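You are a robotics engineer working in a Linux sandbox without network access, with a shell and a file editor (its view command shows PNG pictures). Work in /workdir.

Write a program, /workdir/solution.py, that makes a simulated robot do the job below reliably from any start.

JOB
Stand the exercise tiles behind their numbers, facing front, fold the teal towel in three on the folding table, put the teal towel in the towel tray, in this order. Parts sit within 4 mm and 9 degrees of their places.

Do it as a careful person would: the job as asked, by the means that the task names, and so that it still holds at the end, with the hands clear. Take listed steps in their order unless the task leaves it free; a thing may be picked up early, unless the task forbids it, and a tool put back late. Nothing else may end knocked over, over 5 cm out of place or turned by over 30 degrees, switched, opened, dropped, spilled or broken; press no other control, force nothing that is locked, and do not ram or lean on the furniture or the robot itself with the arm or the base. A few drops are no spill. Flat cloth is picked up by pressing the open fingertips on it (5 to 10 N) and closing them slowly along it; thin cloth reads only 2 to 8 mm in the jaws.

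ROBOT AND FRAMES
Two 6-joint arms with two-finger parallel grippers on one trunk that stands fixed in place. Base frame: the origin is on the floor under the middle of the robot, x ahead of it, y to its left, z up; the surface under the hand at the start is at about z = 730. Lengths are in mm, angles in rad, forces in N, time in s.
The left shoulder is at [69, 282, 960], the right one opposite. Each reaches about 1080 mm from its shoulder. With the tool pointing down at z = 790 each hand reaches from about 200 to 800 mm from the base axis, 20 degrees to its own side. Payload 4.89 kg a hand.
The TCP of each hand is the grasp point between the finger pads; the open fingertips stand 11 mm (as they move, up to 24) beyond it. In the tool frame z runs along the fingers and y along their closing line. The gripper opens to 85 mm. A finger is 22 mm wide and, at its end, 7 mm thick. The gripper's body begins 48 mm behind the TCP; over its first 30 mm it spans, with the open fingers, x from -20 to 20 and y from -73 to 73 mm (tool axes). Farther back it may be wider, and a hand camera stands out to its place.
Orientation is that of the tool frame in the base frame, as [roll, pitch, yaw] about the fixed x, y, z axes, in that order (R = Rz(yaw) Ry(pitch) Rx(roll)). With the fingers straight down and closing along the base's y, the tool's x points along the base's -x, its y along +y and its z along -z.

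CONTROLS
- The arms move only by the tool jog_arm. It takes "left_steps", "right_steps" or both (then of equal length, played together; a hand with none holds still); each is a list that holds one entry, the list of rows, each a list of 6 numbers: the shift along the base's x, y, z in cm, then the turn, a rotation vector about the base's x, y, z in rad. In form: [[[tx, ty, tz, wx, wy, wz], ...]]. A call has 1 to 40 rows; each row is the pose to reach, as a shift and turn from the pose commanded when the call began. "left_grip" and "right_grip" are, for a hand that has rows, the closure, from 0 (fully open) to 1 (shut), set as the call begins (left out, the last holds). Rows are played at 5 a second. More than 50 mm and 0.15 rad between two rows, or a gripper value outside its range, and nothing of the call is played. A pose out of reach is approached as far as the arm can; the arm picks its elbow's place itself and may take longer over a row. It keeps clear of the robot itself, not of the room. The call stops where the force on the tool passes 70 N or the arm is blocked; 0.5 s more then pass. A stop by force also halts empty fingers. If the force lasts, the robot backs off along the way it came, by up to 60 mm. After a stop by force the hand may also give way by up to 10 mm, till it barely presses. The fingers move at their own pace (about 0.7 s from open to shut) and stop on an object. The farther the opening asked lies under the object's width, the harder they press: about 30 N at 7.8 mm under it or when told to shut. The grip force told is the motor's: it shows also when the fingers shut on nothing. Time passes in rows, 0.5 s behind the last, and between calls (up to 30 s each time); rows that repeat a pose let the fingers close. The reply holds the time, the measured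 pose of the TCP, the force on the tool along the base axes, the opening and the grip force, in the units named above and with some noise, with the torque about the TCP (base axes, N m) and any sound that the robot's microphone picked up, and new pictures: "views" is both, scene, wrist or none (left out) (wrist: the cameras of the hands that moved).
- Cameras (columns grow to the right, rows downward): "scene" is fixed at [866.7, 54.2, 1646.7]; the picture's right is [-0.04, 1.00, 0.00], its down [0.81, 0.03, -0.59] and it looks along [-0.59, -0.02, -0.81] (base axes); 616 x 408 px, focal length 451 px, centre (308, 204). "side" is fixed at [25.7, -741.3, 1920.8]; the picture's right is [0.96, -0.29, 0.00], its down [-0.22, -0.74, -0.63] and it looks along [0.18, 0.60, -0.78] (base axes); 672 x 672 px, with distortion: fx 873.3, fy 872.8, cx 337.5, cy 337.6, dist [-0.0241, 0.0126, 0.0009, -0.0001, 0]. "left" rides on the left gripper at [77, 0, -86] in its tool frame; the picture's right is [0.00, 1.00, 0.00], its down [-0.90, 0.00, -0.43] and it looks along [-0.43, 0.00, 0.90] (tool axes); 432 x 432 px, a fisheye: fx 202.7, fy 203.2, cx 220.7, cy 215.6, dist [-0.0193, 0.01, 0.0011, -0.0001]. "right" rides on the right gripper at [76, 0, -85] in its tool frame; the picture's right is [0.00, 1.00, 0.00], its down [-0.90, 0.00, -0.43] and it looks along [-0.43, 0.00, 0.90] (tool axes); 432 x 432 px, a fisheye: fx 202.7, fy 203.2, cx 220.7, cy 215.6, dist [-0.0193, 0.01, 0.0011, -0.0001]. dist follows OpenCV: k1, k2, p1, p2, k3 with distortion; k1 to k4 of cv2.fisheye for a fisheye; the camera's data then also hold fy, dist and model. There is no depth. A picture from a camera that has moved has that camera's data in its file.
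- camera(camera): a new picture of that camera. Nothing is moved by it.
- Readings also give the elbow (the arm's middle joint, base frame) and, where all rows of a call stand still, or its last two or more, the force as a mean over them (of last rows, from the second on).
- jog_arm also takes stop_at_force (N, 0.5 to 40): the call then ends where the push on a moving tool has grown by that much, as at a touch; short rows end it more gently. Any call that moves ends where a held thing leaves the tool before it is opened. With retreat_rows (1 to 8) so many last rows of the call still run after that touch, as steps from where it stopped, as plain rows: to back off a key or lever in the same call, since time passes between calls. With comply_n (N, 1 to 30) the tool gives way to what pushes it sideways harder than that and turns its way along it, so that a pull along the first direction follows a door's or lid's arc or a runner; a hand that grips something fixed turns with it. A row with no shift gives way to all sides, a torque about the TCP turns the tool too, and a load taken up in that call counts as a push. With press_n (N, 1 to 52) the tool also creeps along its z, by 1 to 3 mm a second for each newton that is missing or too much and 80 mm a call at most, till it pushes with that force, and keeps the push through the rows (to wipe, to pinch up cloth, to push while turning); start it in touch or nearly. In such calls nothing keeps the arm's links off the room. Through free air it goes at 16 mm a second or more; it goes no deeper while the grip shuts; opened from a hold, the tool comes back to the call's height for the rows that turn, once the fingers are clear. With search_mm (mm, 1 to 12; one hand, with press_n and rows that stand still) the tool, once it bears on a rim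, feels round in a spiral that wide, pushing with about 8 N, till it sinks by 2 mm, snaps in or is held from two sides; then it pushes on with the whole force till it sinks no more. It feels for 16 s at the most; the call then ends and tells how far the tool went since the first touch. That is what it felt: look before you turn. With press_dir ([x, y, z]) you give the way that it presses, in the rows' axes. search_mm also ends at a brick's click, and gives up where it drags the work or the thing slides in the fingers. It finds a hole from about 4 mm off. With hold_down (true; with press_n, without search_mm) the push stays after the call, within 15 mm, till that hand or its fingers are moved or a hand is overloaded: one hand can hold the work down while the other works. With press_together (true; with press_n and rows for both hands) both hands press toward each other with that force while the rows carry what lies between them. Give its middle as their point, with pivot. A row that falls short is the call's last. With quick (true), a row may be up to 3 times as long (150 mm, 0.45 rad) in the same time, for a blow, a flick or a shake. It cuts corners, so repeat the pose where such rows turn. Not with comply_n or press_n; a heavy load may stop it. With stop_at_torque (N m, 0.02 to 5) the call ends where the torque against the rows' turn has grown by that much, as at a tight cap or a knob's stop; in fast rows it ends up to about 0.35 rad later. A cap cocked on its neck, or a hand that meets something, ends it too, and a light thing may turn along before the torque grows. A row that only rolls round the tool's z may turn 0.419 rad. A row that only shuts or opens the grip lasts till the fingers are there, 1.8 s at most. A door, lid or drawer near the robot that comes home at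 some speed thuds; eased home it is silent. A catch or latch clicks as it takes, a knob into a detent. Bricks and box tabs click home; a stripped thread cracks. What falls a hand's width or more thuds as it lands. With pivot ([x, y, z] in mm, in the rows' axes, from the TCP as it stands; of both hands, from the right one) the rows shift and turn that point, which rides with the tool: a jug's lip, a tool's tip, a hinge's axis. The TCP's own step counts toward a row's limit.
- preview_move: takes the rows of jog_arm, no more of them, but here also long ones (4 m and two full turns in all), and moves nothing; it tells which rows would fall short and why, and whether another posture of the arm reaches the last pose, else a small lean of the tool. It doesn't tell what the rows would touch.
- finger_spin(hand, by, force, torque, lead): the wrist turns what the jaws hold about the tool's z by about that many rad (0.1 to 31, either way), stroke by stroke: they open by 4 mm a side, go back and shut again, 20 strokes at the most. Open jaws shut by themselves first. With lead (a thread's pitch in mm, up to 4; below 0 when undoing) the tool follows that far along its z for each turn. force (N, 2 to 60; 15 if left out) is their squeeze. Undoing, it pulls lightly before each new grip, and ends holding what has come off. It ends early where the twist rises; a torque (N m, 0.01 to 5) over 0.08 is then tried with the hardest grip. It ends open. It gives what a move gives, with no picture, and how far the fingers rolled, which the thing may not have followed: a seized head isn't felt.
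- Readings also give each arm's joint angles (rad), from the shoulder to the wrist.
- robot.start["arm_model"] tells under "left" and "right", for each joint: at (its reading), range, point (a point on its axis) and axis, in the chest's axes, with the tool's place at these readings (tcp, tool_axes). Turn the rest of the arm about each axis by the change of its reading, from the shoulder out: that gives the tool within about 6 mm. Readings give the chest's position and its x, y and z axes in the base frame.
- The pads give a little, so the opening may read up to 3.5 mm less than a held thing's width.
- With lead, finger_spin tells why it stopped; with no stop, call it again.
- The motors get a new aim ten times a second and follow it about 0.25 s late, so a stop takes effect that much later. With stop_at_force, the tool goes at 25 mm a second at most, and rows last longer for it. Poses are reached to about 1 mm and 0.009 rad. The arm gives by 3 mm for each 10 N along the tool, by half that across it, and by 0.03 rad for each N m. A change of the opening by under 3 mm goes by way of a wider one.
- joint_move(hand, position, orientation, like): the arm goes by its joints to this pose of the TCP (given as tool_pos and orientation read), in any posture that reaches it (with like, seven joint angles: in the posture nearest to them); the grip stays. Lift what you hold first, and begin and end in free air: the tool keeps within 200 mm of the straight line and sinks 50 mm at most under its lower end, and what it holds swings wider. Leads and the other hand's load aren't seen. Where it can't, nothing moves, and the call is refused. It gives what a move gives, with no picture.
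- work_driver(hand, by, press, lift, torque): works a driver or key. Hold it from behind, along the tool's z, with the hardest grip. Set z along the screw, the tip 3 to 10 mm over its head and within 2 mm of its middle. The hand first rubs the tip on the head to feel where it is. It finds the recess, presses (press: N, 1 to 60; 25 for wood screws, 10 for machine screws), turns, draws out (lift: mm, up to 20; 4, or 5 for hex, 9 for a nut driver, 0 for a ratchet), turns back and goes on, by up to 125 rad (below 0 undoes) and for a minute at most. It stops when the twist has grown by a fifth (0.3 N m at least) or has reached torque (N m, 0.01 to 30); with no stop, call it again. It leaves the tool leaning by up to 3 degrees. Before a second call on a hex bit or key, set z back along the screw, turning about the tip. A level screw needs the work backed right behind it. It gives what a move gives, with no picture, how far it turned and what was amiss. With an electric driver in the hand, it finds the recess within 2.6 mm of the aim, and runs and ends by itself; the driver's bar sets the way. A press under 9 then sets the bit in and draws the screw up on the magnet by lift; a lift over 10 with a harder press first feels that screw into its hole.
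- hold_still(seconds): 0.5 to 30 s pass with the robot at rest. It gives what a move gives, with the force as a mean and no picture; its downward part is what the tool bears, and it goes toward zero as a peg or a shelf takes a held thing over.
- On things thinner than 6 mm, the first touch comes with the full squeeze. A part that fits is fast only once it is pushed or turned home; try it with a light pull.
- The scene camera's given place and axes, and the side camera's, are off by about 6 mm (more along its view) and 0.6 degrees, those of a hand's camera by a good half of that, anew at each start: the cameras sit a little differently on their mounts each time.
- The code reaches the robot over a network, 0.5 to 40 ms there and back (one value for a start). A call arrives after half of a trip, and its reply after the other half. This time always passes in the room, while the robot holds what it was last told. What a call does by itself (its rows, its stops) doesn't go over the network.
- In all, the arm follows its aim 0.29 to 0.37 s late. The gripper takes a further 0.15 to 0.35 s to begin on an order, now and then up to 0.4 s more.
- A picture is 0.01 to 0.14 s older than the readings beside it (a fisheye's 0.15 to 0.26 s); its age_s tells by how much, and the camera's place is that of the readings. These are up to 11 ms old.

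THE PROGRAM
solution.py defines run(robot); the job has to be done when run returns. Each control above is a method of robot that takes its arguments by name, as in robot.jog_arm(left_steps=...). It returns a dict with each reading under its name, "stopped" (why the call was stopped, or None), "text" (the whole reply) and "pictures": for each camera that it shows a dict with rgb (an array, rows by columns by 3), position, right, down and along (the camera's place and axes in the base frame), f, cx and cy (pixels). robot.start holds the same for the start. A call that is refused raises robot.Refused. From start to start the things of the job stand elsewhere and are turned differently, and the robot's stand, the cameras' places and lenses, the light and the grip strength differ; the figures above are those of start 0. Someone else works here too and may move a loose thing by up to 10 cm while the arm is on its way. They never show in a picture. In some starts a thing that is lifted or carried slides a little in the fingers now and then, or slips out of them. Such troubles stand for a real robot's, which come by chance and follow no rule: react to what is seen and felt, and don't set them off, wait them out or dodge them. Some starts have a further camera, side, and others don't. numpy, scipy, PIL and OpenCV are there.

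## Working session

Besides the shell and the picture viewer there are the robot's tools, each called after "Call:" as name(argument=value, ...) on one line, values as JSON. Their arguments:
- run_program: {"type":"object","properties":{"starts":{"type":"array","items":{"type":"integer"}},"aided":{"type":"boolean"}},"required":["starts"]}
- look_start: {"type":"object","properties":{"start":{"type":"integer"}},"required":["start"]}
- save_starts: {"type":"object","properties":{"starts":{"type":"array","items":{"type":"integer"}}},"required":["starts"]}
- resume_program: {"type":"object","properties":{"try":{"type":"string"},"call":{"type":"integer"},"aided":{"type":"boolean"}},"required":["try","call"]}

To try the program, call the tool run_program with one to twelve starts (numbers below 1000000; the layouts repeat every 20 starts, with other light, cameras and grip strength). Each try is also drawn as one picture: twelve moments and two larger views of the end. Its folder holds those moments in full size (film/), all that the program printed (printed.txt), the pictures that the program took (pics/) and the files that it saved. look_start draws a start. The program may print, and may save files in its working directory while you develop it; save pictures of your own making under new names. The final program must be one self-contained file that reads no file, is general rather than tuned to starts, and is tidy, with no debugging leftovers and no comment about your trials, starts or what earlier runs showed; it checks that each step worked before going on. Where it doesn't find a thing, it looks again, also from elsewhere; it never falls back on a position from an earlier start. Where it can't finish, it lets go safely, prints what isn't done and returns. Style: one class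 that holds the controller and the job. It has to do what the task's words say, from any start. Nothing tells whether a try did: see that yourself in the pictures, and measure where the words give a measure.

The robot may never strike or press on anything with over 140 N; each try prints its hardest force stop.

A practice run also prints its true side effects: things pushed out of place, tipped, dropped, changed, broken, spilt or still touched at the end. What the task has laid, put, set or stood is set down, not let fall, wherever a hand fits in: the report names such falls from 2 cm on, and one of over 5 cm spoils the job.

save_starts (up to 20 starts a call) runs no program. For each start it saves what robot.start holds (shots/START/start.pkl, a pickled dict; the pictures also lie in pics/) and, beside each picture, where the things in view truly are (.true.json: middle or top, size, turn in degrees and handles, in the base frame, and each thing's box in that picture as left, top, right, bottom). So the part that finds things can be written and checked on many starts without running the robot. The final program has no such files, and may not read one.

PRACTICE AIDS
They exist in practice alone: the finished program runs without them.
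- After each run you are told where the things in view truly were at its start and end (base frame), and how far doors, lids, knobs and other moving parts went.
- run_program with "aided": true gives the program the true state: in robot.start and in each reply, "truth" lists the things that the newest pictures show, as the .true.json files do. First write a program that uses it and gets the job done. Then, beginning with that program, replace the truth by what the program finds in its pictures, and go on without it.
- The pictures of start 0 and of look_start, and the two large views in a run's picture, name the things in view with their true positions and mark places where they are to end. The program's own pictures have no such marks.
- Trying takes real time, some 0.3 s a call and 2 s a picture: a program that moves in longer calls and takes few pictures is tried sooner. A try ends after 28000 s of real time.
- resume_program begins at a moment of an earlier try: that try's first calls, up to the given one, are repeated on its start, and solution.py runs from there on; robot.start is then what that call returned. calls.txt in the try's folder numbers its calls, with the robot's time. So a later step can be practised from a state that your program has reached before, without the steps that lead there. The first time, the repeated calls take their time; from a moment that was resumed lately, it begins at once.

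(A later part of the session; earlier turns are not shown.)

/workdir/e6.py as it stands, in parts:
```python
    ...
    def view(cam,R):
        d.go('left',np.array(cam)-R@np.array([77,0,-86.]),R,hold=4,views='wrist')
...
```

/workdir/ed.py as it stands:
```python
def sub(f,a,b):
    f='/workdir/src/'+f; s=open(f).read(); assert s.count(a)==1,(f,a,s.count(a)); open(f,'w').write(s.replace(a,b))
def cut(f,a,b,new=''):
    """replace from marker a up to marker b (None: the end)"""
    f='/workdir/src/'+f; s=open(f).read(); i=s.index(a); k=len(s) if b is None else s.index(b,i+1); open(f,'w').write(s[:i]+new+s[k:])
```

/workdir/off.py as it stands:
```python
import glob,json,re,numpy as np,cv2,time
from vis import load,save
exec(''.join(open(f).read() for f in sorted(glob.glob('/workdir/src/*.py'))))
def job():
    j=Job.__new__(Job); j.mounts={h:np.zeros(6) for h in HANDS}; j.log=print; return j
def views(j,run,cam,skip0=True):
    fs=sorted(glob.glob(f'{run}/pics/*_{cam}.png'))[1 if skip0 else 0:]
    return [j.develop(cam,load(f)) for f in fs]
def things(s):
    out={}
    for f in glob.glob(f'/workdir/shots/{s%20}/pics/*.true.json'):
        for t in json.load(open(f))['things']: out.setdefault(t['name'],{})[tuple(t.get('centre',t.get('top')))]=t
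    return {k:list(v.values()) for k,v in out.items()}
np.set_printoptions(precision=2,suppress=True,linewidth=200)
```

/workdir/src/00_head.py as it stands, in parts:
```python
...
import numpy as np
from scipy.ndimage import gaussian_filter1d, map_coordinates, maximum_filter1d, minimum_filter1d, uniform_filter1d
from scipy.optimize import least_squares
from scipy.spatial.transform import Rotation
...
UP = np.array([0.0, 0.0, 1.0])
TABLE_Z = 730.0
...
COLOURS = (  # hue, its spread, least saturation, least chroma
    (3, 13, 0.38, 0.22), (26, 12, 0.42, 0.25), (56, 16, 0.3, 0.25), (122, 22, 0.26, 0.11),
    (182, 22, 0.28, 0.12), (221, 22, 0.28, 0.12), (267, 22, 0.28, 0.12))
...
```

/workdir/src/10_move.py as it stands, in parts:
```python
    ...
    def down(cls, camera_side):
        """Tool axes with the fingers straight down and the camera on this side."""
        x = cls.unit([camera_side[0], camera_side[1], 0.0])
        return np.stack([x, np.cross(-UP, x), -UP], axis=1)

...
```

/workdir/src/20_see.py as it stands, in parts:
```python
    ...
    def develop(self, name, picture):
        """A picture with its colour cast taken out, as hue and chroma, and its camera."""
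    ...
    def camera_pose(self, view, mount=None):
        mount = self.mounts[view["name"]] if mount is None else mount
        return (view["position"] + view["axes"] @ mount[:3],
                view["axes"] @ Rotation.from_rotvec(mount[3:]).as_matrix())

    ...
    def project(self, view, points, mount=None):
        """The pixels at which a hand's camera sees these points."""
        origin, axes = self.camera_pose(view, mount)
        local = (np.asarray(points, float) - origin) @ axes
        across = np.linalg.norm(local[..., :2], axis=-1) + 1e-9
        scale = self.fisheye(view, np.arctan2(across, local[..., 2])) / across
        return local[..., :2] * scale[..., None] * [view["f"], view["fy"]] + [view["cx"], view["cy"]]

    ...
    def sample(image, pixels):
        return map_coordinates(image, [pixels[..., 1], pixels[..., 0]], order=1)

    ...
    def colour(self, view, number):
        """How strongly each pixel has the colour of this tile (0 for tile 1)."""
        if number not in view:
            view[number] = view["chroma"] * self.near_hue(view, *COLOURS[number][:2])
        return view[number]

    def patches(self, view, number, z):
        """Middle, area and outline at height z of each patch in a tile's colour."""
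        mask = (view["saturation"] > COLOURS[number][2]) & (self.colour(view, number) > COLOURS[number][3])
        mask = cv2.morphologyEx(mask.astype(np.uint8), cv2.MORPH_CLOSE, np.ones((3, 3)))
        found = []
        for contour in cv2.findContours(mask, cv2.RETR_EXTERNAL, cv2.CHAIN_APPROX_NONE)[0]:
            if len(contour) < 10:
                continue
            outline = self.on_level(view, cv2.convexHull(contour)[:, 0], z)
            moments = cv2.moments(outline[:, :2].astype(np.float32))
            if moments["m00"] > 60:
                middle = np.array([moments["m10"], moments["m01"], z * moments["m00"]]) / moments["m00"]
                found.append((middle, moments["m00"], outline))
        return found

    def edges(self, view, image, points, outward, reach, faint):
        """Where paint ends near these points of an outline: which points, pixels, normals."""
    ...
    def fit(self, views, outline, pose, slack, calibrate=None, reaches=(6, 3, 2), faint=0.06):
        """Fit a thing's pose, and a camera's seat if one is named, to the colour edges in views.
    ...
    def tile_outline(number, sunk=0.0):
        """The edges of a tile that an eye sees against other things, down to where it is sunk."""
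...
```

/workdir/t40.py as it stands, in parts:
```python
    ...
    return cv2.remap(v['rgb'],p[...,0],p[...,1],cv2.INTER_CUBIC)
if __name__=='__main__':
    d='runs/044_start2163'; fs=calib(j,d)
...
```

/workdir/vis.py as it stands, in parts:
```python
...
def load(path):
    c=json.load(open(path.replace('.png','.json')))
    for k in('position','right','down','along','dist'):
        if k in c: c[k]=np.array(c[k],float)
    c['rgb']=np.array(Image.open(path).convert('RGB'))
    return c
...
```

Call:
run_program(starts=[0,3,7,11,15,17], aided=true)

```text
start 0: the program ran to its end; ended at 127 s after 80 calls; force stops 0; side effects: none; picture: runs/045_start0/film.png
truly, at the start (base frame, mm): exercise stand middle [517.0, 91.0, 743.0], turned -92.0 degrees; exercise tile middle [605.0, 93.0, 777.0], turned -92.0 degrees; exercise tile middle [601.0, -13.0, 777.0], turned -92.0 degrees; exercise tile middle [612.0, 305.0, 777.0], turned -92.0 degrees; exercise tile middle [603.0, 40.0, 777.0], turned -92.0 degrees; exercise tile middle [610.0, 252.0, 777.0], turned -92.0 degrees; exercise tile middle [607.0, 146.0, 777.0], turned -92.0 degrees; exercise tile middle [609.0, 199.0, 777.0], turned -92.0 degrees; teal towel middle [351.0, -201.0, 750.0], its own corners [[349.0, -227.0, 733.0], [418.0, -303.0, 737.0], [436.0, -81.0, 743.0], [172.0, -141.0, 733.0]], 33% lying open; folding table top [585.0, -345.0, 730.0], turned -90.0 degrees; towel tray top [345.0, 175.0, 735.0], turned -90.0 degrees; thumb nut middle [637.0, 455.0, 737.0], turned -90.0 degrees; press cap middle [688.0, 455.0, 738.0], turned -90.0 degrees; thumb nut middle [583.0, 455.0, 737.0], turned -90.0 degrees; press cap middle [736.0, 455.0, 738.0], turned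 -90.0 degrees; tile holder middle [603.0, 146.0, 743.0], turned -92.0 degrees
truly, at the end (base frame, mm): exercise stand middle [517.0, 91.0, 743.0], turned -92.0 degrees; exercise tile middle [605.0, 93.0, 777.0], turned -92.0 degrees; exercise tile middle [524.0, 200.0, 786.0], turned -93.0 degrees; exercise tile middle [498.0, 147.0, 760.0], turned -92.0 degrees; exercise tile middle [603.0, 40.0, 777.0], turned -92.0 degrees; exercise tile middle [611.0, 252.0, 777.0], turned -92.0 degrees; exercise tile middle [607.0, 146.0, 777.0], turned -92.0 degrees; exercise tile middle [551.0, 244.0, 762.0], turned -94.0 degrees; teal towel middle [351.0, -201.0, 750.0], its own corners [[349.0, -227.0, 733.0], [418.0, -303.0, 737.0], [436.0, -81.0, 743.0], [172.0, -141.0, 733.0]], 33% lying open; folding table top [585.0, -345.0, 730.0], turned -90.0 degrees; towel tray top [345.0, 175.0, 735.0], turned -90.0 degrees; towel tray middle [345.0, 175.0, 745.0], turned -90.0 degrees; tile holder middle [603.0, 146.0, 743.0], turned -92.0 degrees; thumb nut middle [475.0, 455.0, 737.0], turned -90.0 degrees; thumb nut middle [529.0, 455.0, 737.0], turned -90.0 degrees; thumb nut middle [583.0, 455.0, 737.0], turned -90.0 degrees
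7 [559.0, 56.0, 767.0] -92.0 0
2 [551.0, 243.0, 762.0] -94.0 38
3 [498.0, 147.0, 760.0] -92.0 90

start 3: the program ran to its end; ended at 122 s after 80 calls; force stops 0; side effects: none; picture: runs/045_start3/film.png
truly, at the start (base frame, mm): exercise stand middle [513.0, 123.0, 743.0], turned -89.0 degrees; exercise tile middle [632.0, 87.0, 777.0], turned -88.0 degrees; exercise tile middle [635.0, -19.0, 777.0], turned -88.0 degrees; exercise tile middle [625.0, 298.0, 777.0], turned -88.0 degrees; exercise tile middle [633.0, 34.0, 777.0], turned -88.0 degrees; exercise tile middle [626.0, 245.0, 777.0], turned -88.0 degrees; exercise tile middle [630.0, 140.0, 777.0], turned -88.0 degrees; exercise tile middle [628.0, 193.0, 777.0], turned -88.0 degrees; teal towel middle [351.0, -201.0, 750.0], its own corners [[349.0, -227.0, 733.0], [418.0, -302.0, 737.0], [436.0, -81.0, 743.0], [172.0, -141.0, 733.0]], 33% lying open; folding table top [585.0, -345.0, 730.0], turned -90.0 degrees; towel tray top [345.0, 175.0, 735.0], turned -90.0 degrees; tile holder middle [626.0, 139.0, 743.0], turned -88.0 degrees; purple shorts middle [800.0, -357.0, 768.0], its own corners (two of the hem, then the upper outer ends) [[756.0, -343.0, 736.0], [756.0, -473.0, 736.0], [860.0, -479.0, 741.0], [896.0, -333.0, 737.0]], the middle of its top edge [816.0, -433.0, 736.0], 18% lying open; thumb nut middle [637.0, 455.0, 737.0], turned -90.0 degrees; thumb nut middle [583.0, 455.0, 737.0], turned -90.0 degrees; press cap middle [688.0, 455.0, 738.0], turned -90.0 degrees
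truly, at the end (base frame, mm): exercise stand middle [513.0, 123.0, 743.0], turned -89.0 degrees; exercise tile middle [562.0, 146.0, 750.0], turned -89.0 degrees; exercise tile middle [635.0, -19.0, 777.0], turned -88.0 degrees; exercise tile middle [557.0, 297.0, 767.0], turned -89.0 degrees; exercise tile middle [633.0, 34.0, 777.0], turned -88.0 degrees; exercise tile middle [626.0, 245.0, 777.0], turned -88.0 degrees; exercise tile middle [560.0, 6.0, 752.0], turned 91.0 degrees; exercise tile middle [628.0, 193.0, 777.0], turned -88.0 degrees; teal towel middle [351.0, -201.0, 750.0], its own corners [[349.0, -227.0, 733.0], [418.0, -302.0, 737.0], [436.0, -81.0, 743.0], [172.0, -141.0, 733.0]], 33% lying open; folding table top [585.0, -345.0, 730.0], turned -90.0 degrees; towel tray top [345.0, 175.0, 735.0], turned -90.0 degrees; towel tray middle [345.0, 175.0, 745.0], turned -90.0 degrees; tile holder middle [626.0, 139.0, 743.0], turned -88.0 degrees; stopwatch middle [601.0, -730.0, 739.0], turned -82.0 degrees; thumb nut middle [475.0, 455.0, 737.0], turned -90.0 degrees; thumb nut middle [529.0, 455.0, 737.0], turned -90.0 degrees
1 [560.0, 144.0, 767.0] -89.0 0
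3 [557.0, 297.0, 767.0] -89.0 0
6 [560.0, 6.0, 752.0] 91.0 90

start 7: the program ran to its end; ended at 121 s after 79 calls; force stops 0; side effects: none; picture: runs/045_start7/film.png
truly, at the start (base frame, mm): exercise stand middle [625.0, 194.0, 743.0], turned -88.0 degrees; exercise tile middle [716.0, 154.0, 777.0], turned -90.0 degrees; exercise tile middle [715.0, 48.0, 777.0], turned -90.0 degrees; exercise tile middle [717.0, 366.0, 777.0], turned -90.0 degrees; exercise tile middle [715.0, 101.0, 777.0], turned -90.0 degrees; exercise tile middle [717.0, 313.0, 777.0], turned -90.0 degrees; exercise tile middle [716.0, 207.0, 777.0], turned -90.0 degrees; exercise tile middle [716.0, 260.0, 777.0], turned -90.0 degrees; teal towel middle [451.0, -151.0, 750.0], its own corners [[449.0, -177.0, 733.0], [518.0, -253.0, 737.0], [536.0, -31.0, 743.0], [272.0, -91.0, 733.0]], 33% lying open; folding table top [685.0, -295.0, 730.0], turned -90.0 degrees; towel tray top [445.0, 225.0, 735.0], turned -90.0 degrees; thumb nut middle [629.0, 505.0, 737.0], turned -90.0 degrees; thumb nut middle [683.0, 505.0, 737.0], turned -90.0 degrees; thumb nut middle [575.0, 505.0, 737.0], turned -90.0 degrees; thumb nut middle [737.0, 505.0, 737.0], turned -90.0 degrees; keeper strip middle [700.0, 564.0, 746.0], turned -90.0 degrees
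truly, at the end (base frame, mm): exercise stand middle [625.0, 194.0, 743.0], turned -88.0 degrees; exercise tile middle [716.0, 154.0, 777.0], turned -90.0 degrees; exercise tile middle [715.0, 48.0, 777.0], turned -90.0 degrees; exercise tile middle [717.0, 366.0, 777.0], turned -90.0 degrees; exercise tile middle [672.0, 43.0, 752.0], turned -2.0 degrees; exercise tile middle [666.0, 284.0, 752.0], turned 92.0 degrees; exercise tile middle [671.0, 200.0, 767.0], turned -88.0 degrees; exercise tile middle [717.0, 260.0, 777.0], turned -90.0 degrees; teal towel middle [451.0, -151.0, 750.0], its own corners [[449.0, -177.0, 733.0], [518.0, -253.0, 737.0], [536.0, -31.0, 743.0], [272.0, -91.0, 733.0]], 33% lying open; folding table top [685.0, -295.0, 730.0], turned -90.0 degrees; towel tray top [445.0, 225.0, 735.0], turned -90.0 degrees; towel tray middle [445.0, 225.0, 745.0], turned -90.0 degrees; tile holder middle [712.0, 207.0, 743.0], turned -90.0 degrees; folded grey shorts middle [471.0, -810.0, 754.0], turned -89.0 degrees; folded grey shorts middle [463.0, -813.0, 738.0], turned -91.0 degrees; thumb nut middle [575.0, 505.0, 737.0], turned -90.0 degrees
4 [673.0, 43.0, 752.0] 82.0 90
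5 [666.0, 284.0, 752.0] 92.0 90
6 [672.0, 43.0, 752.0] -2.0 90

start 11: the program ran to its end; ended at 130 s after 80 calls; force stops 0; side effects: none; picture: runs/045_start11/film.png
truly, at the start (base frame, mm): exercise stand middle [539.0, -2.0, 743.0], turned -98.0 degrees; exercise tile middle [651.0, 32.0, 777.0], turned -94.0 degrees; exercise tile middle [643.0, -73.0, 777.0], turned -94.0 degrees; exercise tile middle [666.0, 244.0, 777.0], turned -94.0 degrees; exercise tile middle [647.0, -21.0, 777.0], turned -94.0 degrees; exercise tile middle [662.0, 191.0, 777.0], turned -94.0 degrees; exercise tile middle [655.0, 85.0, 777.0], turned -94.0 degrees; exercise tile middle [659.0, 138.0, 777.0], turned -94.0 degrees; teal towel middle [351.0, -251.0, 750.0], its own corners [[349.0, -277.0, 733.0], [418.0, -353.0, 737.0], [436.0, -131.0, 743.0], [172.0, -191.0, 733.0]], 33% lying open; folding table top [585.0, -395.0, 730.0], turned -90.0 degrees; towel tray top [345.0, 125.0, 735.0], turned -90.0 degrees; tile holder middle [651.0, 85.0, 743.0], turned -94.0 degrees; thumb nut middle [583.0, 405.0, 737.0], turned -90.0 degrees; thumb nut middle [529.0, 405.0, 737.0], turned -90.0 degrees; thumb nut middle [637.0, 405.0, 737.0], turned -90.0 degrees; thumb nut middle [475.0, 405.0, 737.0], turned -90.0 degrees
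truly, at the end (base frame, mm): exercise stand middle [539.0, -2.0, 743.0], turned -98.0 degrees; exercise tile middle [655.0, 32.0, 777.0], turned -93.0 degrees; exercise tile middle [588.0, -13.0, 749.0], turned 175.0 degrees; exercise tile middle [600.0, 107.0, 752.0], turned -100.0 degrees; exercise tile middle [597.0, -50.0, 753.0], turned -153.0 degrees; exercise tile middle [663.0, 191.0, 777.0], turned -93.0 degrees; exercise tile middle [657.0, 85.0, 777.0], turned -93.0 degrees; exercise tile middle [660.0, 138.0, 777.0], turned -93.0 degrees; teal towel middle [351.0, -251.0, 750.0], its own corners [[349.0, -277.0, 733.0], [418.0, -353.0, 737.0], [436.0, -131.0, 743.0], [172.0, -191.0, 733.0]], 33% lying open; folding table top [585.0, -395.0, 730.0], turned -90.0 degrees; towel tray top [345.0, 125.0, 735.0], turned -90.0 degrees; towel tray middle [345.0, 125.0, 745.0], turned -90.0 degrees; tile holder middle [653.0, 85.0, 743.0], turned -93.0 degrees; thumb nut middle [475.0, 405.0, 737.0], turned -90.0 degrees; thumb nut middle [529.0, 405.0, 737.0], turned -90.0 degrees; thumb nut middle [583.0, 405.0, 737.0], turned -90.0 degrees
3 [596.0, 76.0, 752.0] 82.0 90
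4 [598.0, -50.0, 753.0] -145.0 73
2 [600.0, 107.0, 752.0] -100.0 90

start 15: the program ran to its end; ended at 123 s after 79 calls; force stops 0; side effects: none; picture: runs/045_start15/film.png
truly, at the start (base frame, mm): exercise stand middle [533.0, 212.0, 743.0], turned -92.0 degrees; exercise tile middle [618.0, 198.0, 777.0], turned -90.0 degrees; exercise tile middle [618.0, 92.0, 777.0], turned -90.0 degrees; exercise tile middle [617.0, 410.0, 777.0], turned -90.0 degrees; exercise tile middle [618.0, 145.0, 777.0], turned -90.0 degrees; exercise tile middle [618.0, 357.0, 777.0], turned -90.0 degrees; exercise tile middle [618.0, 251.0, 777.0], turned -90.0 degrees; exercise tile middle [618.0, 304.0, 777.0], turned -90.0 degrees; teal towel middle [351.0, -101.0, 750.0], its own corners [[349.0, -127.0, 733.0], [418.0, -203.0, 737.0], [436.0, 19.0, 743.0], [172.0, -41.0, 733.0]], 33% lying open; folding table top [585.0, -245.0, 730.0], turned -90.0 degrees; towel tray top [345.0, 275.0, 735.0], turned -90.0 degrees; tile holder middle [614.0, 251.0, 743.0], turned -90.0 degrees; towel tray middle [345.0, 275.0, 745.0], turned -90.0 degrees; thumb nut middle [529.0, 555.0, 737.0], turned -90.0 degrees; thumb nut middle [475.0, 555.0, 737.0], turned -90.0 degrees; thumb nut middle [583.0, 555.0, 737.0], turned -90.0 degrees
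truly, at the end (base frame, mm): exercise stand middle [533.0, 212.0, 743.0], turned -92.0 degrees; exercise tile middle [618.0, 198.0, 777.0], turned -90.0 degrees; exercise tile middle [560.0, 138.0, 762.0], turned -91.0 degrees; exercise tile middle [617.0, 410.0, 777.0], turned -90.0 degrees; exercise tile middle [570.0, 269.0, 752.0], turned 179.0 degrees; exercise tile middle [617.0, 357.0, 777.0], turned -90.0 degrees; exercise tile middle [618.0, 251.0, 777.0], turned -90.0 degrees; exercise tile middle [577.0, 349.0, 752.0], turned 176.0 degrees; teal towel middle [351.0, -101.0, 750.0], its own corners [[349.0, -127.0, 733.0], [418.0, -203.0, 737.0], [436.0, 19.0, 743.0], [172.0, -41.0, 733.0]], 33% lying open; folding table top [585.0, -245.0, 730.0], turned -90.0 degrees; towel tray top [345.0, 275.0, 735.0], turned -90.0 degrees; towel tray middle [345.0, 275.0, 745.0], turned -90.0 degrees; tile holder middle [613.0, 251.0, 743.0], turned -90.0 degrees; thumb nut middle [475.0, 555.0, 737.0], turned -90.0 degrees; thumb nut middle [529.0, 555.0, 737.0], turned -90.0 degrees; thumb nut middle [583.0, 555.0, 737.0], turned -90.0 degrees
2 [576.0, 138.0, 767.0] -91.0 0
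4 [578.0, 269.0, 752.0] -84.0 90
7 [570.0, 269.0, 752.0] 179.0 90

start 17: the program ran to its end; ended at 122 s after 80 calls; force stops 0; side effects: none; picture: runs/045_start17/film.png
truly, at the start (base frame, mm): exercise stand middle [574.0, 25.0, 743.0], turned -89.0 degrees; exercise tile middle [656.0, -19.0, 777.0], turned -91.0 degrees; exercise tile middle [654.0, -125.0, 777.0], turned -91.0 degrees; exercise tile middle [659.0, 193.0, 777.0], turned -91.0 degrees; exercise tile middle [655.0, -72.0, 777.0], turned -91.0 degrees; exercise tile middle [658.0, 140.0, 777.0], turned -91.0 degrees; exercise tile middle [657.0, 34.0, 777.0], turned -91.0 degrees; exercise tile middle [657.0, 87.0, 777.0], turned -91.0 degrees; teal towel middle [401.0, -301.0, 750.0], its own corners [[399.0, -327.0, 733.0], [468.0, -402.0, 737.0], [486.0, -181.0, 743.0], [222.0, -241.0, 733.0]], 33% lying open; folding table top [635.0, -445.0, 730.0], turned -90.0 degrees; towel tray top [395.0, 75.0, 735.0], turned -90.0 degrees; tile holder middle [653.0, 34.0, 743.0], turned -91.0 degrees; towel tray middle [395.0, 75.0, 745.0], turned -90.0 degrees; thumb nut middle [579.0, 355.0, 737.0], turned -90.0 degrees; thumb nut middle [633.0, 355.0, 737.0], turned -90.0 degrees; thumb nut middle [525.0, 355.0, 737.0], turned -90.0 degrees
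truly, at the end (base frame, mm): exercise stand middle [574.0, 25.0, 743.0], turned -89.0 degrees; exercise tile middle [619.0, 93.0, 767.0], turned -89.0 degrees; exercise tile middle [654.0, -125.0, 777.0], turned -91.0 degrees; exercise tile middle [659.0, 193.0, 777.0], turned -91.0 degrees; exercise tile middle [584.0, -74.0, 760.0], turned -84.0 degrees; exercise tile middle [579.0, -29.0, 777.0], turned -89.0 degrees; exercise tile middle [657.0, 34.0, 777.0], turned -91.0 degrees; exercise tile middle [657.0, 87.0, 777.0], turned -91.0 degrees; teal towel middle [401.0, -301.0, 750.0], its own corners [[399.0, -327.0, 733.0], [468.0, -402.0, 737.0], [486.0, -181.0, 743.0], [222.0, -241.0, 733.0]], 33% lying open; folding table top [635.0, -445.0, 730.0], turned -90.0 degrees; towel tray top [395.0, 75.0, 735.0], turned -90.0 degrees; towel tray middle [395.0, 75.0, 745.0], turned -90.0 degrees; thumb nut middle [525.0, 355.0, 737.0], turned -90.0 degrees; thumb nut middle [579.0, 355.0, 737.0], turned -90.0 degrees; tile holder middle [653.0, 34.0, 743.0], turned -91.0 degrees; thumb nut middle [633.0, 355.0, 737.0], turned -90.0 degrees
5 [580.0, -29.0, 777.0] -88.0 0
4 [584.0, -74.0, 760.0] -84.0 90
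1 [619.0, 93.0, 767.0] -89.0 0
```

```bash
cd /workdir; cat > e7.py <<'E'
from ed import *
sub('20_see.py','''    def patches(self, view, number, z):
        """Middle, area and outline at height z of each patch in a tile's colour."""
        mask = (view["saturation"] > COLOURS[number][2]) & (self.colour(view, number) > COLOURS[number][3])
        mask = cv2.morphologyEx(mask.astype(np.uint8), cv2.MORPH_CLOSE, np.ones((3, 3)))
        found = []
        for contour in cv2.findContours(mask, cv2.RETR_EXTERNAL, cv2.CHAIN_APPROX_NONE)[0]:
''','''    def painted(self, view, number):
        """The contours of the patches that have a tile's colour."""
        mask = (view["saturation"] > COLOURS[number][2]) & (self.colour(view, number) > COLOURS[number][3])
        mask = cv2.morphologyEx(mask.astype(np.uint8), cv2.MORPH_CLOSE, np.ones((3, 3)))
        return cv2.findContours(mask, cv2.RETR_EXTERNAL, cv2.CHAIN_APPROX_NONE)[0]

    def patches(self, view, number, z):
        """Middle, area and outline at height z of each patch in a tile's colour."""
        found = []
        for contour in self.painted(view, number):
''')
E
python3 e7.py; sed -n '/def print_on/,$p' src/20_see.py | head -12
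cat > t42.py <<'E'
from off import *
import pickle,sys
from scipy.ndimage import label as cc
j=job()
def cases(run):
    for f in sorted(glob.glob(f'runs/{run}_start*/drops.pkl')):
        for c in pickle.load(open(f,'rb')):
            c['name']=f.split('/')[1][9:]+'/'+str(c['n']+1); yield c
def carve(views,n,near):
    grid=np.stack(np.meshgrid(np.arange(-60,61,2.),np.arange(-60,61,2.),np.arange(1,104,2.),indexing='ij'),-1)+[near[0],near[1],TABLE_Z]
    votes=sum(j.sample(cv2.fillPoly(np.zeros(v['hue'].shape),j.painted(v,n),1.),j.project(v,grid)) for v in views)
    return grid,votes
def draw(v,n,pose,near):
    c=j.project(v,near); im=cv2.resize(v['rgb'],None,fx=2,fy=2,interpolation=cv2.INTER_CUBIC)
    if pose is not None:
        for _,p,o in j.tile_outline(n)((j.camera_pose(v)[0]-pose[0])@pose[1]):
            for q in j.project(v,pose[0]+p@pose[1].T): cv2.circle(im,tuple(((q+.25)*2).round().astype(int).tolist()),1,(0,0,0) if n in(1,2) else (255,255,0),-1)
    return cv2.getRectSubPix(im,(190,190),tuple(map(float,c*2)))
if __name__=='__main__':
    rows=[]
    for c in cases('045'):
        j.mounts['left']=c['mount']; j.stand=c['stand']; n=c['n']; T=np.array(c['truth']['centre'])
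        V=[j.develop('left',v) for v in c['views']]
        t=time.time(); grid,votes=carve(V,n,T+[7,-9,0]); res=[]
        for need in (4.5,3.5):
            lab,k=cc(votes>need)
            if not k: continue
            P=grid[lab==np.bincount(lab.ravel())[1:].argmax()+1]
            if len(P)<100: continue
            w,ax=np.linalg.eigh(np.cov(P.T)); axes=np.stack([ax[:,1],np.cross(ax[:,2],ax[:,1]),ax[:,2]],1)
            pose,share=j.fit(V,j.tile_outline(n),(P.mean(0),axes),[8,8,8,.2,.2,.2],reaches=(10,6,3,2))
            res.append((share,pose,len(P),np.sqrt(w*12)))
        if not res: print(c['name'],'none'); pose=None
        else:
            share,pose,m,w=max(res,key=lambda r:r[0])
            print(c['name'],[(round(r[0],2),r[2]) for r in res],w,pose[0]-T,round(np.degrees(np.arccos(abs(pose[1][2,2])))),c['truth']['tilt'],round(time.time()-t,1))
        r=np.hstack([draw(v,n,pose,T) for v in V[1:]]); cv2.putText(r,c['name'],(3,15),0,.5,(255,0,0),2); rows.append(r)
    cv2.imwrite('/tmp/d.png',np.vstack([np.hstack(rows[i:i+2]) for i in range(0,len(rows)-1,2)])[...,::-1])
E
python3 t42.py
```

```text
    def print_on(self, view, pose):
        """How much print shows on the face that a tile turns to the camera: the contrast of its upright lines."""
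        place, axes = pose
        side = np.sign((self.camera_pose(view)[0] - place) @ axes[:, 1])
        face = [[(x, side * TILE[1] / 2, z) for x in range(-16, 17)] for z in range(-8, 28)]
        grey = np.log(self.sample(view["rgb"].mean(-1) + 1, self.project(view, place + np.array(face) @ axes.T)))
        grey = gaussian_filter1d(grey, 2, axis=0)
        return np.std(grey - gaussian_filter1d(grey, 3, axis=1))

    def spot_tile(self, view, number):
        """The pose of a tile that stands upright in a slot, or None, and how well it fits the picture."""
        label = self.stand[0] + self.stand[1] @ [(number - 3) * PITCH, -LABEL_AHEAD, 0]
0/7 [(np.float64(0.44), 1005), (np.float64(0.34), 1728)] [ 6.54 31.54 41.91] [ 1.52 13.76 14.39] 90 0 0.5
0/2 [(np.float64(0.66), 2491), (np.float64(0.64), 4164)] [ 9.75 36.69 54.29] [-26.23 -44.3   25.66] 12 38 0.4
0/3 [(np.float64(0.26), 12923)] [32.81 45.81 67.2 ] [-0.19 -4.92  1.95] 78 90 0.3
11/3 [(np.float64(0.56), 751), (np.float64(0.56), 1415)] [ 5.88 15.32 69.68] [ 0.37  0.22 13.3 ] 89 90 0.5
11/4 [(np.float64(0.65), 6885), (np.float64(0.52), 12673)] [22.84 43.72 60.35] [-0.96  0.66  2.11] 67 73 0.6
11/2 [(np.float64(0.16), 133)] [ 2.81 17.1  23.37] [-54.34  -8.79   4.81] 72 90 0.4
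15/2 [(np.float64(0.37), 859), (np.float64(0.36), 1594)] [ 6.56 26.17 41.42] [ 0.3  11.75 13.3 ] 83 0 0.6
15/4 [(np.float64(0.57), 566)] [ 5.54 18.27 59.93] [ 0.56  0.48 -0.12] 90 90 0.4
15/7 [(np.float64(0.1), 145)] [ 7.03  7.89 20.66] [-23.81  61.45  28.65] 39 90 0.4
17/5 [(np.float64(0.76), 2238), (np.float64(0.77), 3017)] [ 9.21 43.03 56.7 ] [-0.48 -0.86 -1.18] 1 0 0.5
17/4 [(np.float64(0.3), 8394), (np.float64(0.33), 17105)] [36.57 55.04 68.96] [  1.42  -6.85 -10.23] 84 90 0.5
17/1 [(np.float64(0.52), 1009), (np.float64(0.6), 2201)] [ 8.89 41.87 47.45] [-0.95 -0.43  4.21] 1 0 0.4
3/1 [(np.float64(0.37), 1144), (np.float64(0.49), 1910)] [ 8.23 43.53 45.27] [ -0.19 -13.48  13.92] 89 0 0.4
3/3 [(np.float64(0.29), 1050), (np.float64(0.45), 2155)] [ 7.98 38.38 57.78] [1.05 8.9  6.54] 22 0 0.5
3/6 [(np.float64(0.78), 1472), (np.float64(0.82), 2398)] [ 8.   34.23 68.52] [0.92 0.2  0.73] 90 90 0.4
7/4 [(np.float64(0.66), 359), (np.float64(0.66), 1121)] [ 6.01 22.39 69.  ] [-0.83  0.42 -0.15] 89 90 0.5
7/5 [(np.float64(0.63), 1137), (np.float64(0.63), 2057)] [ 6.58 23.44 61.44] [ 1.2  -0.06  0.19] 90 90 0.5
7/6 [(np.float64(0.16), 106), (np.float64(0.16), 238)] [ 3.24 12.49 20.08] [-61.2   70.02  14.9 ] 83 90 0.5
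```

View /tmp/d.png

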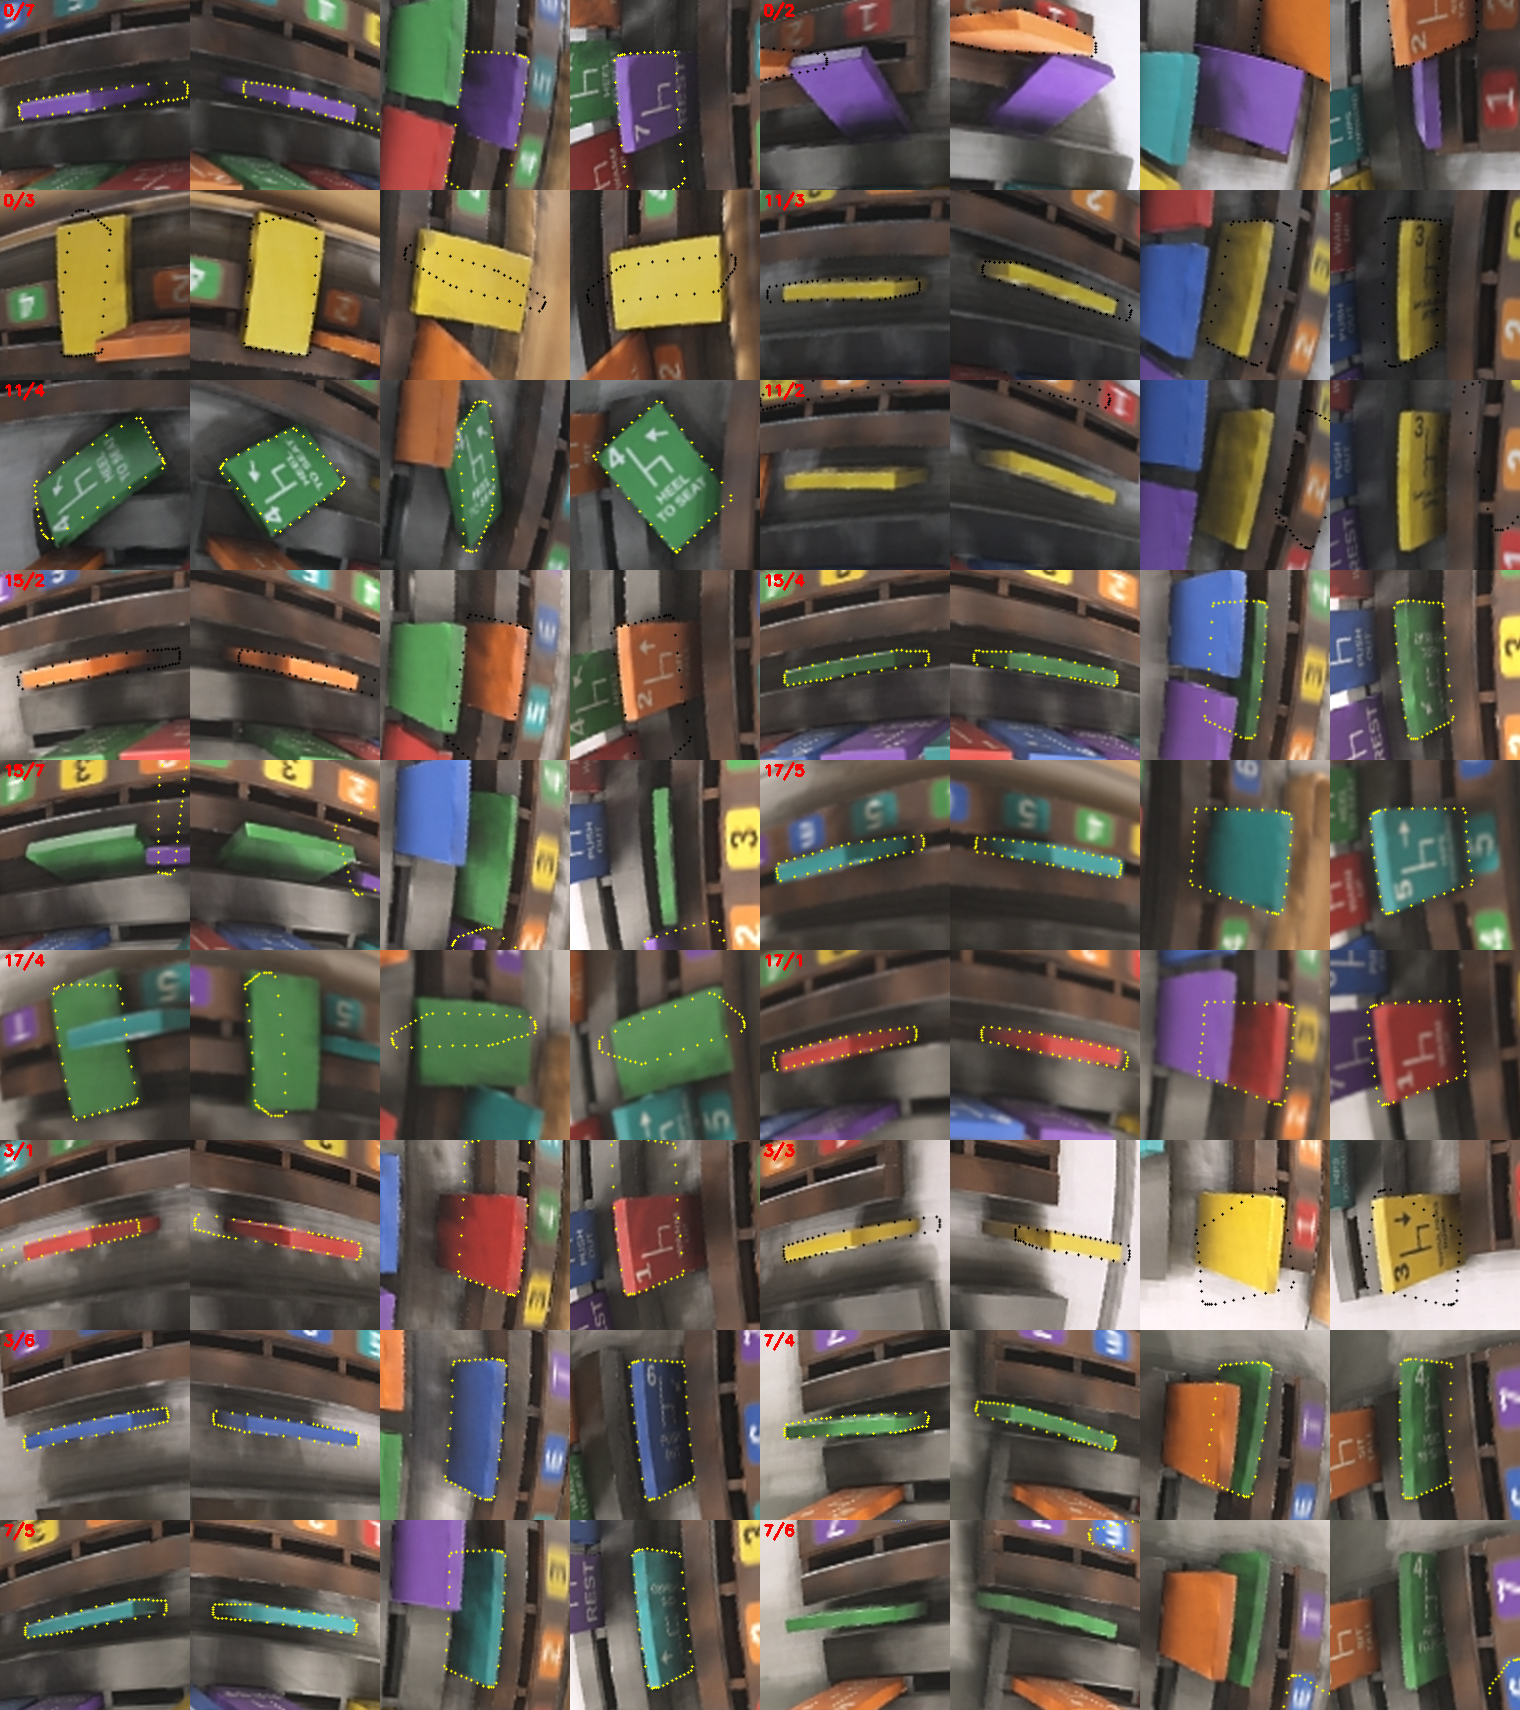

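```bash
cd /workdir; cat > e8.py <<'E'
from ed import *
sub('20_see.py','''    def painted(self, view, number):
        """The contours of the patches that have a tile's colour."""
        mask = (view["saturation"] > COLOURS[number][2]) & (self.colour(view, number) > COLOURS[number][3])
        mask = cv2.morphologyEx(mask.astype(np.uint8), cv2.MORPH_CLOSE, np.ones((3, 3)))
        return cv2.findContours(mask, cv2.RETR_EXTERNAL, cv2.CHAIN_APPROX_NONE)[0]

    def patches(self, view, number, z):
        """Middle, area and outline at height z of each patch in a tile's colour."""
        found = []
        for contour in self.painted(view, number):
''','''    def patches(self, view, number, z):
        """Middle, area and outline at height z of each patch in a tile's colour."""
        mask = (view["saturation"] > COLOURS[number][2]) & (self.colour(view, number) > COLOURS[number][3])
        mask = cv2.morphologyEx(mask.astype(np.uint8), cv2.MORPH_CLOSE, np.ones((3, 3)))
        found = []
        for contour in cv2.findContours(mask, cv2.RETR_EXTERNAL, cv2.CHAIN_APPROX_NONE)[0]:
''')
s=open('/workdir/src/20_see.py').read()
s=s.rstrip('\n')+'''

    def spot_loose(self, views, number, near):
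        """The pose of a tile that lies any way round near a place, and how well it fits the pictures.

        A swarm of poses gathers where all views show the tile's colour; the best is fitted to its edges.
        """
        origin = np.array([near[0] - 80, near[1] - 80, TABLE_Z])
        cells = np.stack(np.indices((80, 80, 55)), -1) * 2.0 + origin
        paint = [cv2.morphologyEx(self.colour(view, number), cv2.MORPH_CLOSE, np.ones((5, 5))) for view in views]
        filled = np.mean([np.minimum(self.sample(image, self.project(view, cells)) / COLOURS[number][3], 1.3)
                          for view, image in zip(views, paint)], axis=0) ** 3
        plate = np.array([(x, 0, z) for x in np.linspace(-21, 21, 5) for z in np.linspace(-35.5, 35.5, 8)])
        chance, found = np.random.default_rng(0), []
        for _ in range(4):
            places = cells.reshape(-1, 3)[chance.choice(filled.size, 2000, p=(filled ** 2 / (filled ** 2).sum()).ravel())]
            turns = Rotation.from_quat(chance.normal(size=(2000, 4)))
            for spread in np.geomspace(1, 0.08, 16):
                points = places[:, None] + plate @ turns.as_matrix().transpose(0, 2, 1)
                best = np.argsort(-map_coordinates(filled, ((points - origin) / 2).T, order=1).sum(0))[:200].repeat(10)
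                places = places[best] + chance.normal(size=(2000, 3)) * 5 * spread
                turns = turns[best] * Rotation.from_rotvec(chance.normal(size=(2000, 3)) * 0.2 * spread)
            found.append(self.fit(views, self.tile_outline(number), (places[0], turns[0].as_matrix()),
                                  [5, 5, 5, 0.1, 0.1, 0.1], faint=0.04))
        return max(found, key=lambda fit: fit[1])

'''
open('/workdir/src/20_see.py','w').write(s)
E
python3 e8.py; cat > t43.py <<'E'
from t42 import *
FIX={'0/2':[524,200,786],'11/2':[588,-13,749],'15/7':[577,349,752],'7/6':[671,200,767]}
rows=[]
for c in cases('045'):
    j.mounts['left']=c['mount']; j.stand=c['stand']; n=c['n']; T=np.array(FIX.get(c['name'],c['truth']['centre']),float)
    V=[j.develop('left',v) for v in c['views']]
    t=time.time(); pose,share=j.spot_loose(V,n,T+[7,-9,0])
    print(c['name'],round(share,2),pose[0]-T,round(np.degrees(np.arccos(abs(pose[1][2,2])))),c['truth']['tilt'],round(time.time()-t,1))
    r=np.hstack([draw(v,n,pose,T) for v in V[1:]]); cv2.putText(r,c['name'],(3,15),0,.5,(255,0,0),2); rows.append(r)
cv2.imwrite('/tmp/d.png',np.vstack([np.hstack(rows[i:i+2]) for i in range(0,len(rows)-1,2)])[...,::-1])
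E
python3 t43.py
```

```text
0/7 0.52 [ 1.01 -0.7   3.79] 1 0 2.1
0/2 0.66 [ 0.79 -1.25  1.63] 12 38 2.0
0/3 0.42 [ 1.64  0.05 -4.75] 73 90 2.0
11/3 0.75 [0.79 0.05 1.33] 89 90 2.0
11/4 0.78 [-0.27  1.11  0.81] 71 73 2.1
11/2 0.45 [1.17 0.59 4.45] 83 90 2.1
15/2 0.53 [-0.37 -0.57 20.97] 1 0 2.1
15/4 0.65 [0.61 0.67 0.13] 89 90 2.0
15/7 0.64 [1.23 0.06 1.  ] 88 90 2.0
17/5 0.78 [-0.49 -0.88 -1.15] 1 0 2.0
17/4 0.42 [-2.28  1.52 -4.38] 72 90 2.1
17/1 0.6 [-0.95 -0.44  7.21] 1 0 2.1
3/1 0.95 [-0.16  0.89  0.21] 0 0 1.8
3/3 0.86 [0.84 0.36 0.21] 0 0 1.9
3/6 0.86 [0.88 0.3  0.89] 90 90 1.9
7/4 0.68 [-0.98  0.41 -0.14] 89 90 2.0
7/5 0.64 [ 1.08 -0.1   0.04] 90 90 1.9
7/6 0.64 [-1.04  0.64 -0.38] 1 90 1.8
```

```bash
cd /workdir; cat > e9.py <<'E'
from ed import *
cut('20_see.py','    def spot_loose(',None,'''    def spot_loose(self, views, number, near):
        """The pose of a tile that lies any way round near a place, and how well it fits the pictures.

        A swarm of poses gathers where all views show the tile's colour. Its lower part may lie
        in deep shade, so the fit to its edges also starts from lower down.
        """
        origin = np.array([near[0] - 80, near[1] - 80, TABLE_Z])
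        cells = np.stack(np.indices((80, 80, 55)), -1) * 2.0 + origin
        paint = [self.colour(view, number) / (view["value"] + 0.15) / COLOURS[number][2] for view in views]
        filled = np.mean([self.sample(grey_closing(np.minimum(image, 1.2), 5), self.project(view, cells))
                          for view, image in zip(views, paint)], axis=0) ** 4
        body = np.array(list(itertools.product(np.linspace(-21.5, 21.5, 4), (-3, 3), np.linspace(-36, 36, 6))))
        chance, odds, found = np.random.default_rng(0), filled.ravel() ** 2 + 1e-12, []
        for _ in range(4):
            places = chance.choice(cells.reshape(-1, 3), 2000, p=odds / odds.sum())
            turns = Rotation.from_quat(chance.normal(size=(2000, 4)))
            for spread in np.geomspace(1, 0.08, 16):
                points = places[:, None] + body @ turns.as_matrix().transpose(0, 2, 1)
                best = np.argsort(-map_coordinates(filled, (points - origin).T / 2, order=1).sum(0))[:200].repeat(10)
                places = places[best] + chance.normal(size=(2000, 3)) * 5 * spread
                turns = turns[best] * Rotation.from_rotvec(chance.normal(size=(2000, 3)) * 0.2 * spread)
            found += [self.fit(views, self.tile_outline(number), (places[0] - UP * lower, turns[0].as_matrix()),
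                               [5, 5, 5, 0.1, 0.1, 0.1], faint=0.04) for lower in (0, 8, 16)]
        return max(found, key=lambda fit: fit[1])

''')
sub('00_head.py','''from scipy.ndimage import gaussian_filter1d, map_coordinates, maximum_filter1d, minimum_filter1d, uniform_filter1d
''','''from scipy.ndimage import (gaussian_filter1d, grey_closing, map_coordinates, maximum_filter1d, minimum_filter1d,
                           uniform_filter1d)
''')
E
python3 e9.py; python3 t43.py; cat src/30_tiles.py | sed -n 45,125p
```

```text
0/7 0.36 [ 1.13 13.18  8.82] 50 0 2.7
0/2 0.68 [ 0.75 -1.19  1.25] 11 38 2.5
0/3 0.4 [ 1.97 -0.03 -4.27] 72 90 2.8
11/3 0.76 [0.72 0.04 1.37] 89 90 2.7
11/4 0.8 [-0.32  1.15  0.98] 70 73 3.0
11/2 0.36 [ 1.64 -0.14 -2.57] 88 90 2.8
15/2 0.77 [-0.06 -0.93  0.09] 1 0 2.2
15/4 0.64 [ 0.55  0.56 -0.07] 90 90 2.1
15/7 0.56 [ 0.31  4.77 11.69] 47 90 2.3
17/5 0.78 [-1.01 -0.88 -0.95] 1 0 3.0
17/4 0.35 [  2.02  -4.94 -14.07] 82 90 3.4
17/1 0.84 [-0.65 -0.65 -0.2 ] 1 0 2.9
3/1 0.95 [-0.17  0.89  0.19] 0 0 2.6
3/3 0.86 [0.83 0.32 0.16] 0 0 1.9
3/6 0.88 [0.86 0.32 0.8 ] 90 90 2.3
7/4 0.41 [-0.06 -1.99 11.5 ] 60 90 3.1
7/5 0.66 [ 0.35 -0.05  0.09] 90 90 2.2
7/6 0.64 [-1.03  0.66 -0.83] 1 90 2.2

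    def find_tile(self, number):
        """A tile's pose as seen from straight above it."""
        lookouts = self.lookouts(self.stand[0] + self.stand[1][:, 1] * 60)
        pose = self.tiles.get(number)
        for _ in range(10):
            if pose is None:
                view = next(lookouts, None)
                if view is None:
                    break
                pose, _ = self.spot_tile(view, number)
                continue
            self.tiles[number] = last = pose
            view = self.look_from("left", pose[0] + UP * 173, self.down(pose[1][:, 0]))
            pose, share = self.spot_tile(view, number)
            self.log("tile", number + 1, pose and pose[0], share)  # DEBUG
            if share > 0.7 and np.linalg.norm(pose[0] - last[0]) < 20:
                self.tiles[number] = pose
                self.side = min(self.side, pose[0][1] - PITCH / 2 - 5)
                return pose
        raise self.Unseen(f"tile {number + 1} is not to be seen")

    def in_tool(self, hand, pose):
        return (pose[0] - self.place(hand)) @ self.axes(hand), self.axes(hand).T @ pose[1]

    def from_tool(self, hand, pose):
        return self.place(hand) + self.axes(hand) @ pose[0], self.axes(hand) @ pose[1]

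    def pick_tile(self, number, pose):
        """Take an upright tile by its top; its pose in the tool's frame, or None."""
        axes = self.down(pose[1][:, 0])
        grip = pose[0] + UP * (TILE[2] / 2 - 11)
        self.fly("left", grip + UP * 45, axes, grip[2] + 45, opening=32)
        seen, share = self.fit([self.look("left")], self.tile_outline(number, 68), pose,
                               [3, 3, 0.01, 0.001, 0.001, 0.05], reaches=(4, 2))
        self.log("check", seen[0] - pose[0], share)  # DEBUG
        if share < 0.5 or np.linalg.norm(seen[0] - pose[0]) > 3:
            return None
        if not self.touch("left", grip, axes):
            self.settle("left", grip, axes, 1.3)
            self.stay(["left"], 5, opening=0)
            if 3 < self.opening("left") < 11:
                place, _ = self.in_tool("left", pose)
                return place * [1, 0, 1], np.diag([1.0, -1.0, -1.0])
        self.let_go("left", 32)
        return None

    def let_go(self, hand, opening, rise=55):
        self.stay([hand], 4, opening=opening)
        self.move(hand, self.place(hand) + UP * rise, rest=0)

    @staticmethod
    def over(goal, held, height=SLOT_DEPTH + 16):
        """The hand's pose that holds the tile this far above a pose."""
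        axes = goal[1] @ held[1].T
        return goal[0] + UP * height - axes @ held[0], axes

    def carry_tile(self, goal, held):
        """Bring the held tile over a slot, by the lane behind the stand."""
        back = self.stand[1][:, 1]
        place, axes = self.over(goal, held)
        lane = place + back * (42 + (self.stand[0] - goal[0]) @ back)
        start = np.array([*self.place("left")[:2], lane[2]])
        self.move("left", start, step=15, rest=0)
        self.travel({"left": [(start + back * ((lane - start) @ back), axes), (lane, axes), (place, axes)]},
                    step=25, rest=3)

    def held_tile(self, view, number, held):
        """The tile's pose in the tool's frame, from where its top and its foot end in the picture.

        The foot's colour fades in the shade, so a second fit takes its edge against the dark slot.
        """
        top, foot = (np.array([((x, y, z), (np.sign(x), 0, np.sign(z) * 0.5)) for y in (-1.5, -0.5, 0.5, 1.5)])
                     for x, z in ((0.7 - TILE[0] / 2, TILE[2] / 2 - 0.7), (TILE[0] / 2, -TILE[2] / 2)))
        pose = self.from_tool("left", held)
        for image, reaches in ((number, (18, 4)), ("value", (9, 3))):
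            ends = [(number, top[:, 0], top[:, 1]), (image, foot[:, 0], foot[:, 1])]
            fitted, share = self.fit([view], lambda eye: ends, pose, [2, 0.01, 4, 0.001, 0.07, 0.001],
                                     reaches=reaches, faint=0.025)
            self.shares = getattr(self, "shares", ())[-1:] + (share,)  # DEBUG
            pose = fitted if share > 0.7 else pose
```

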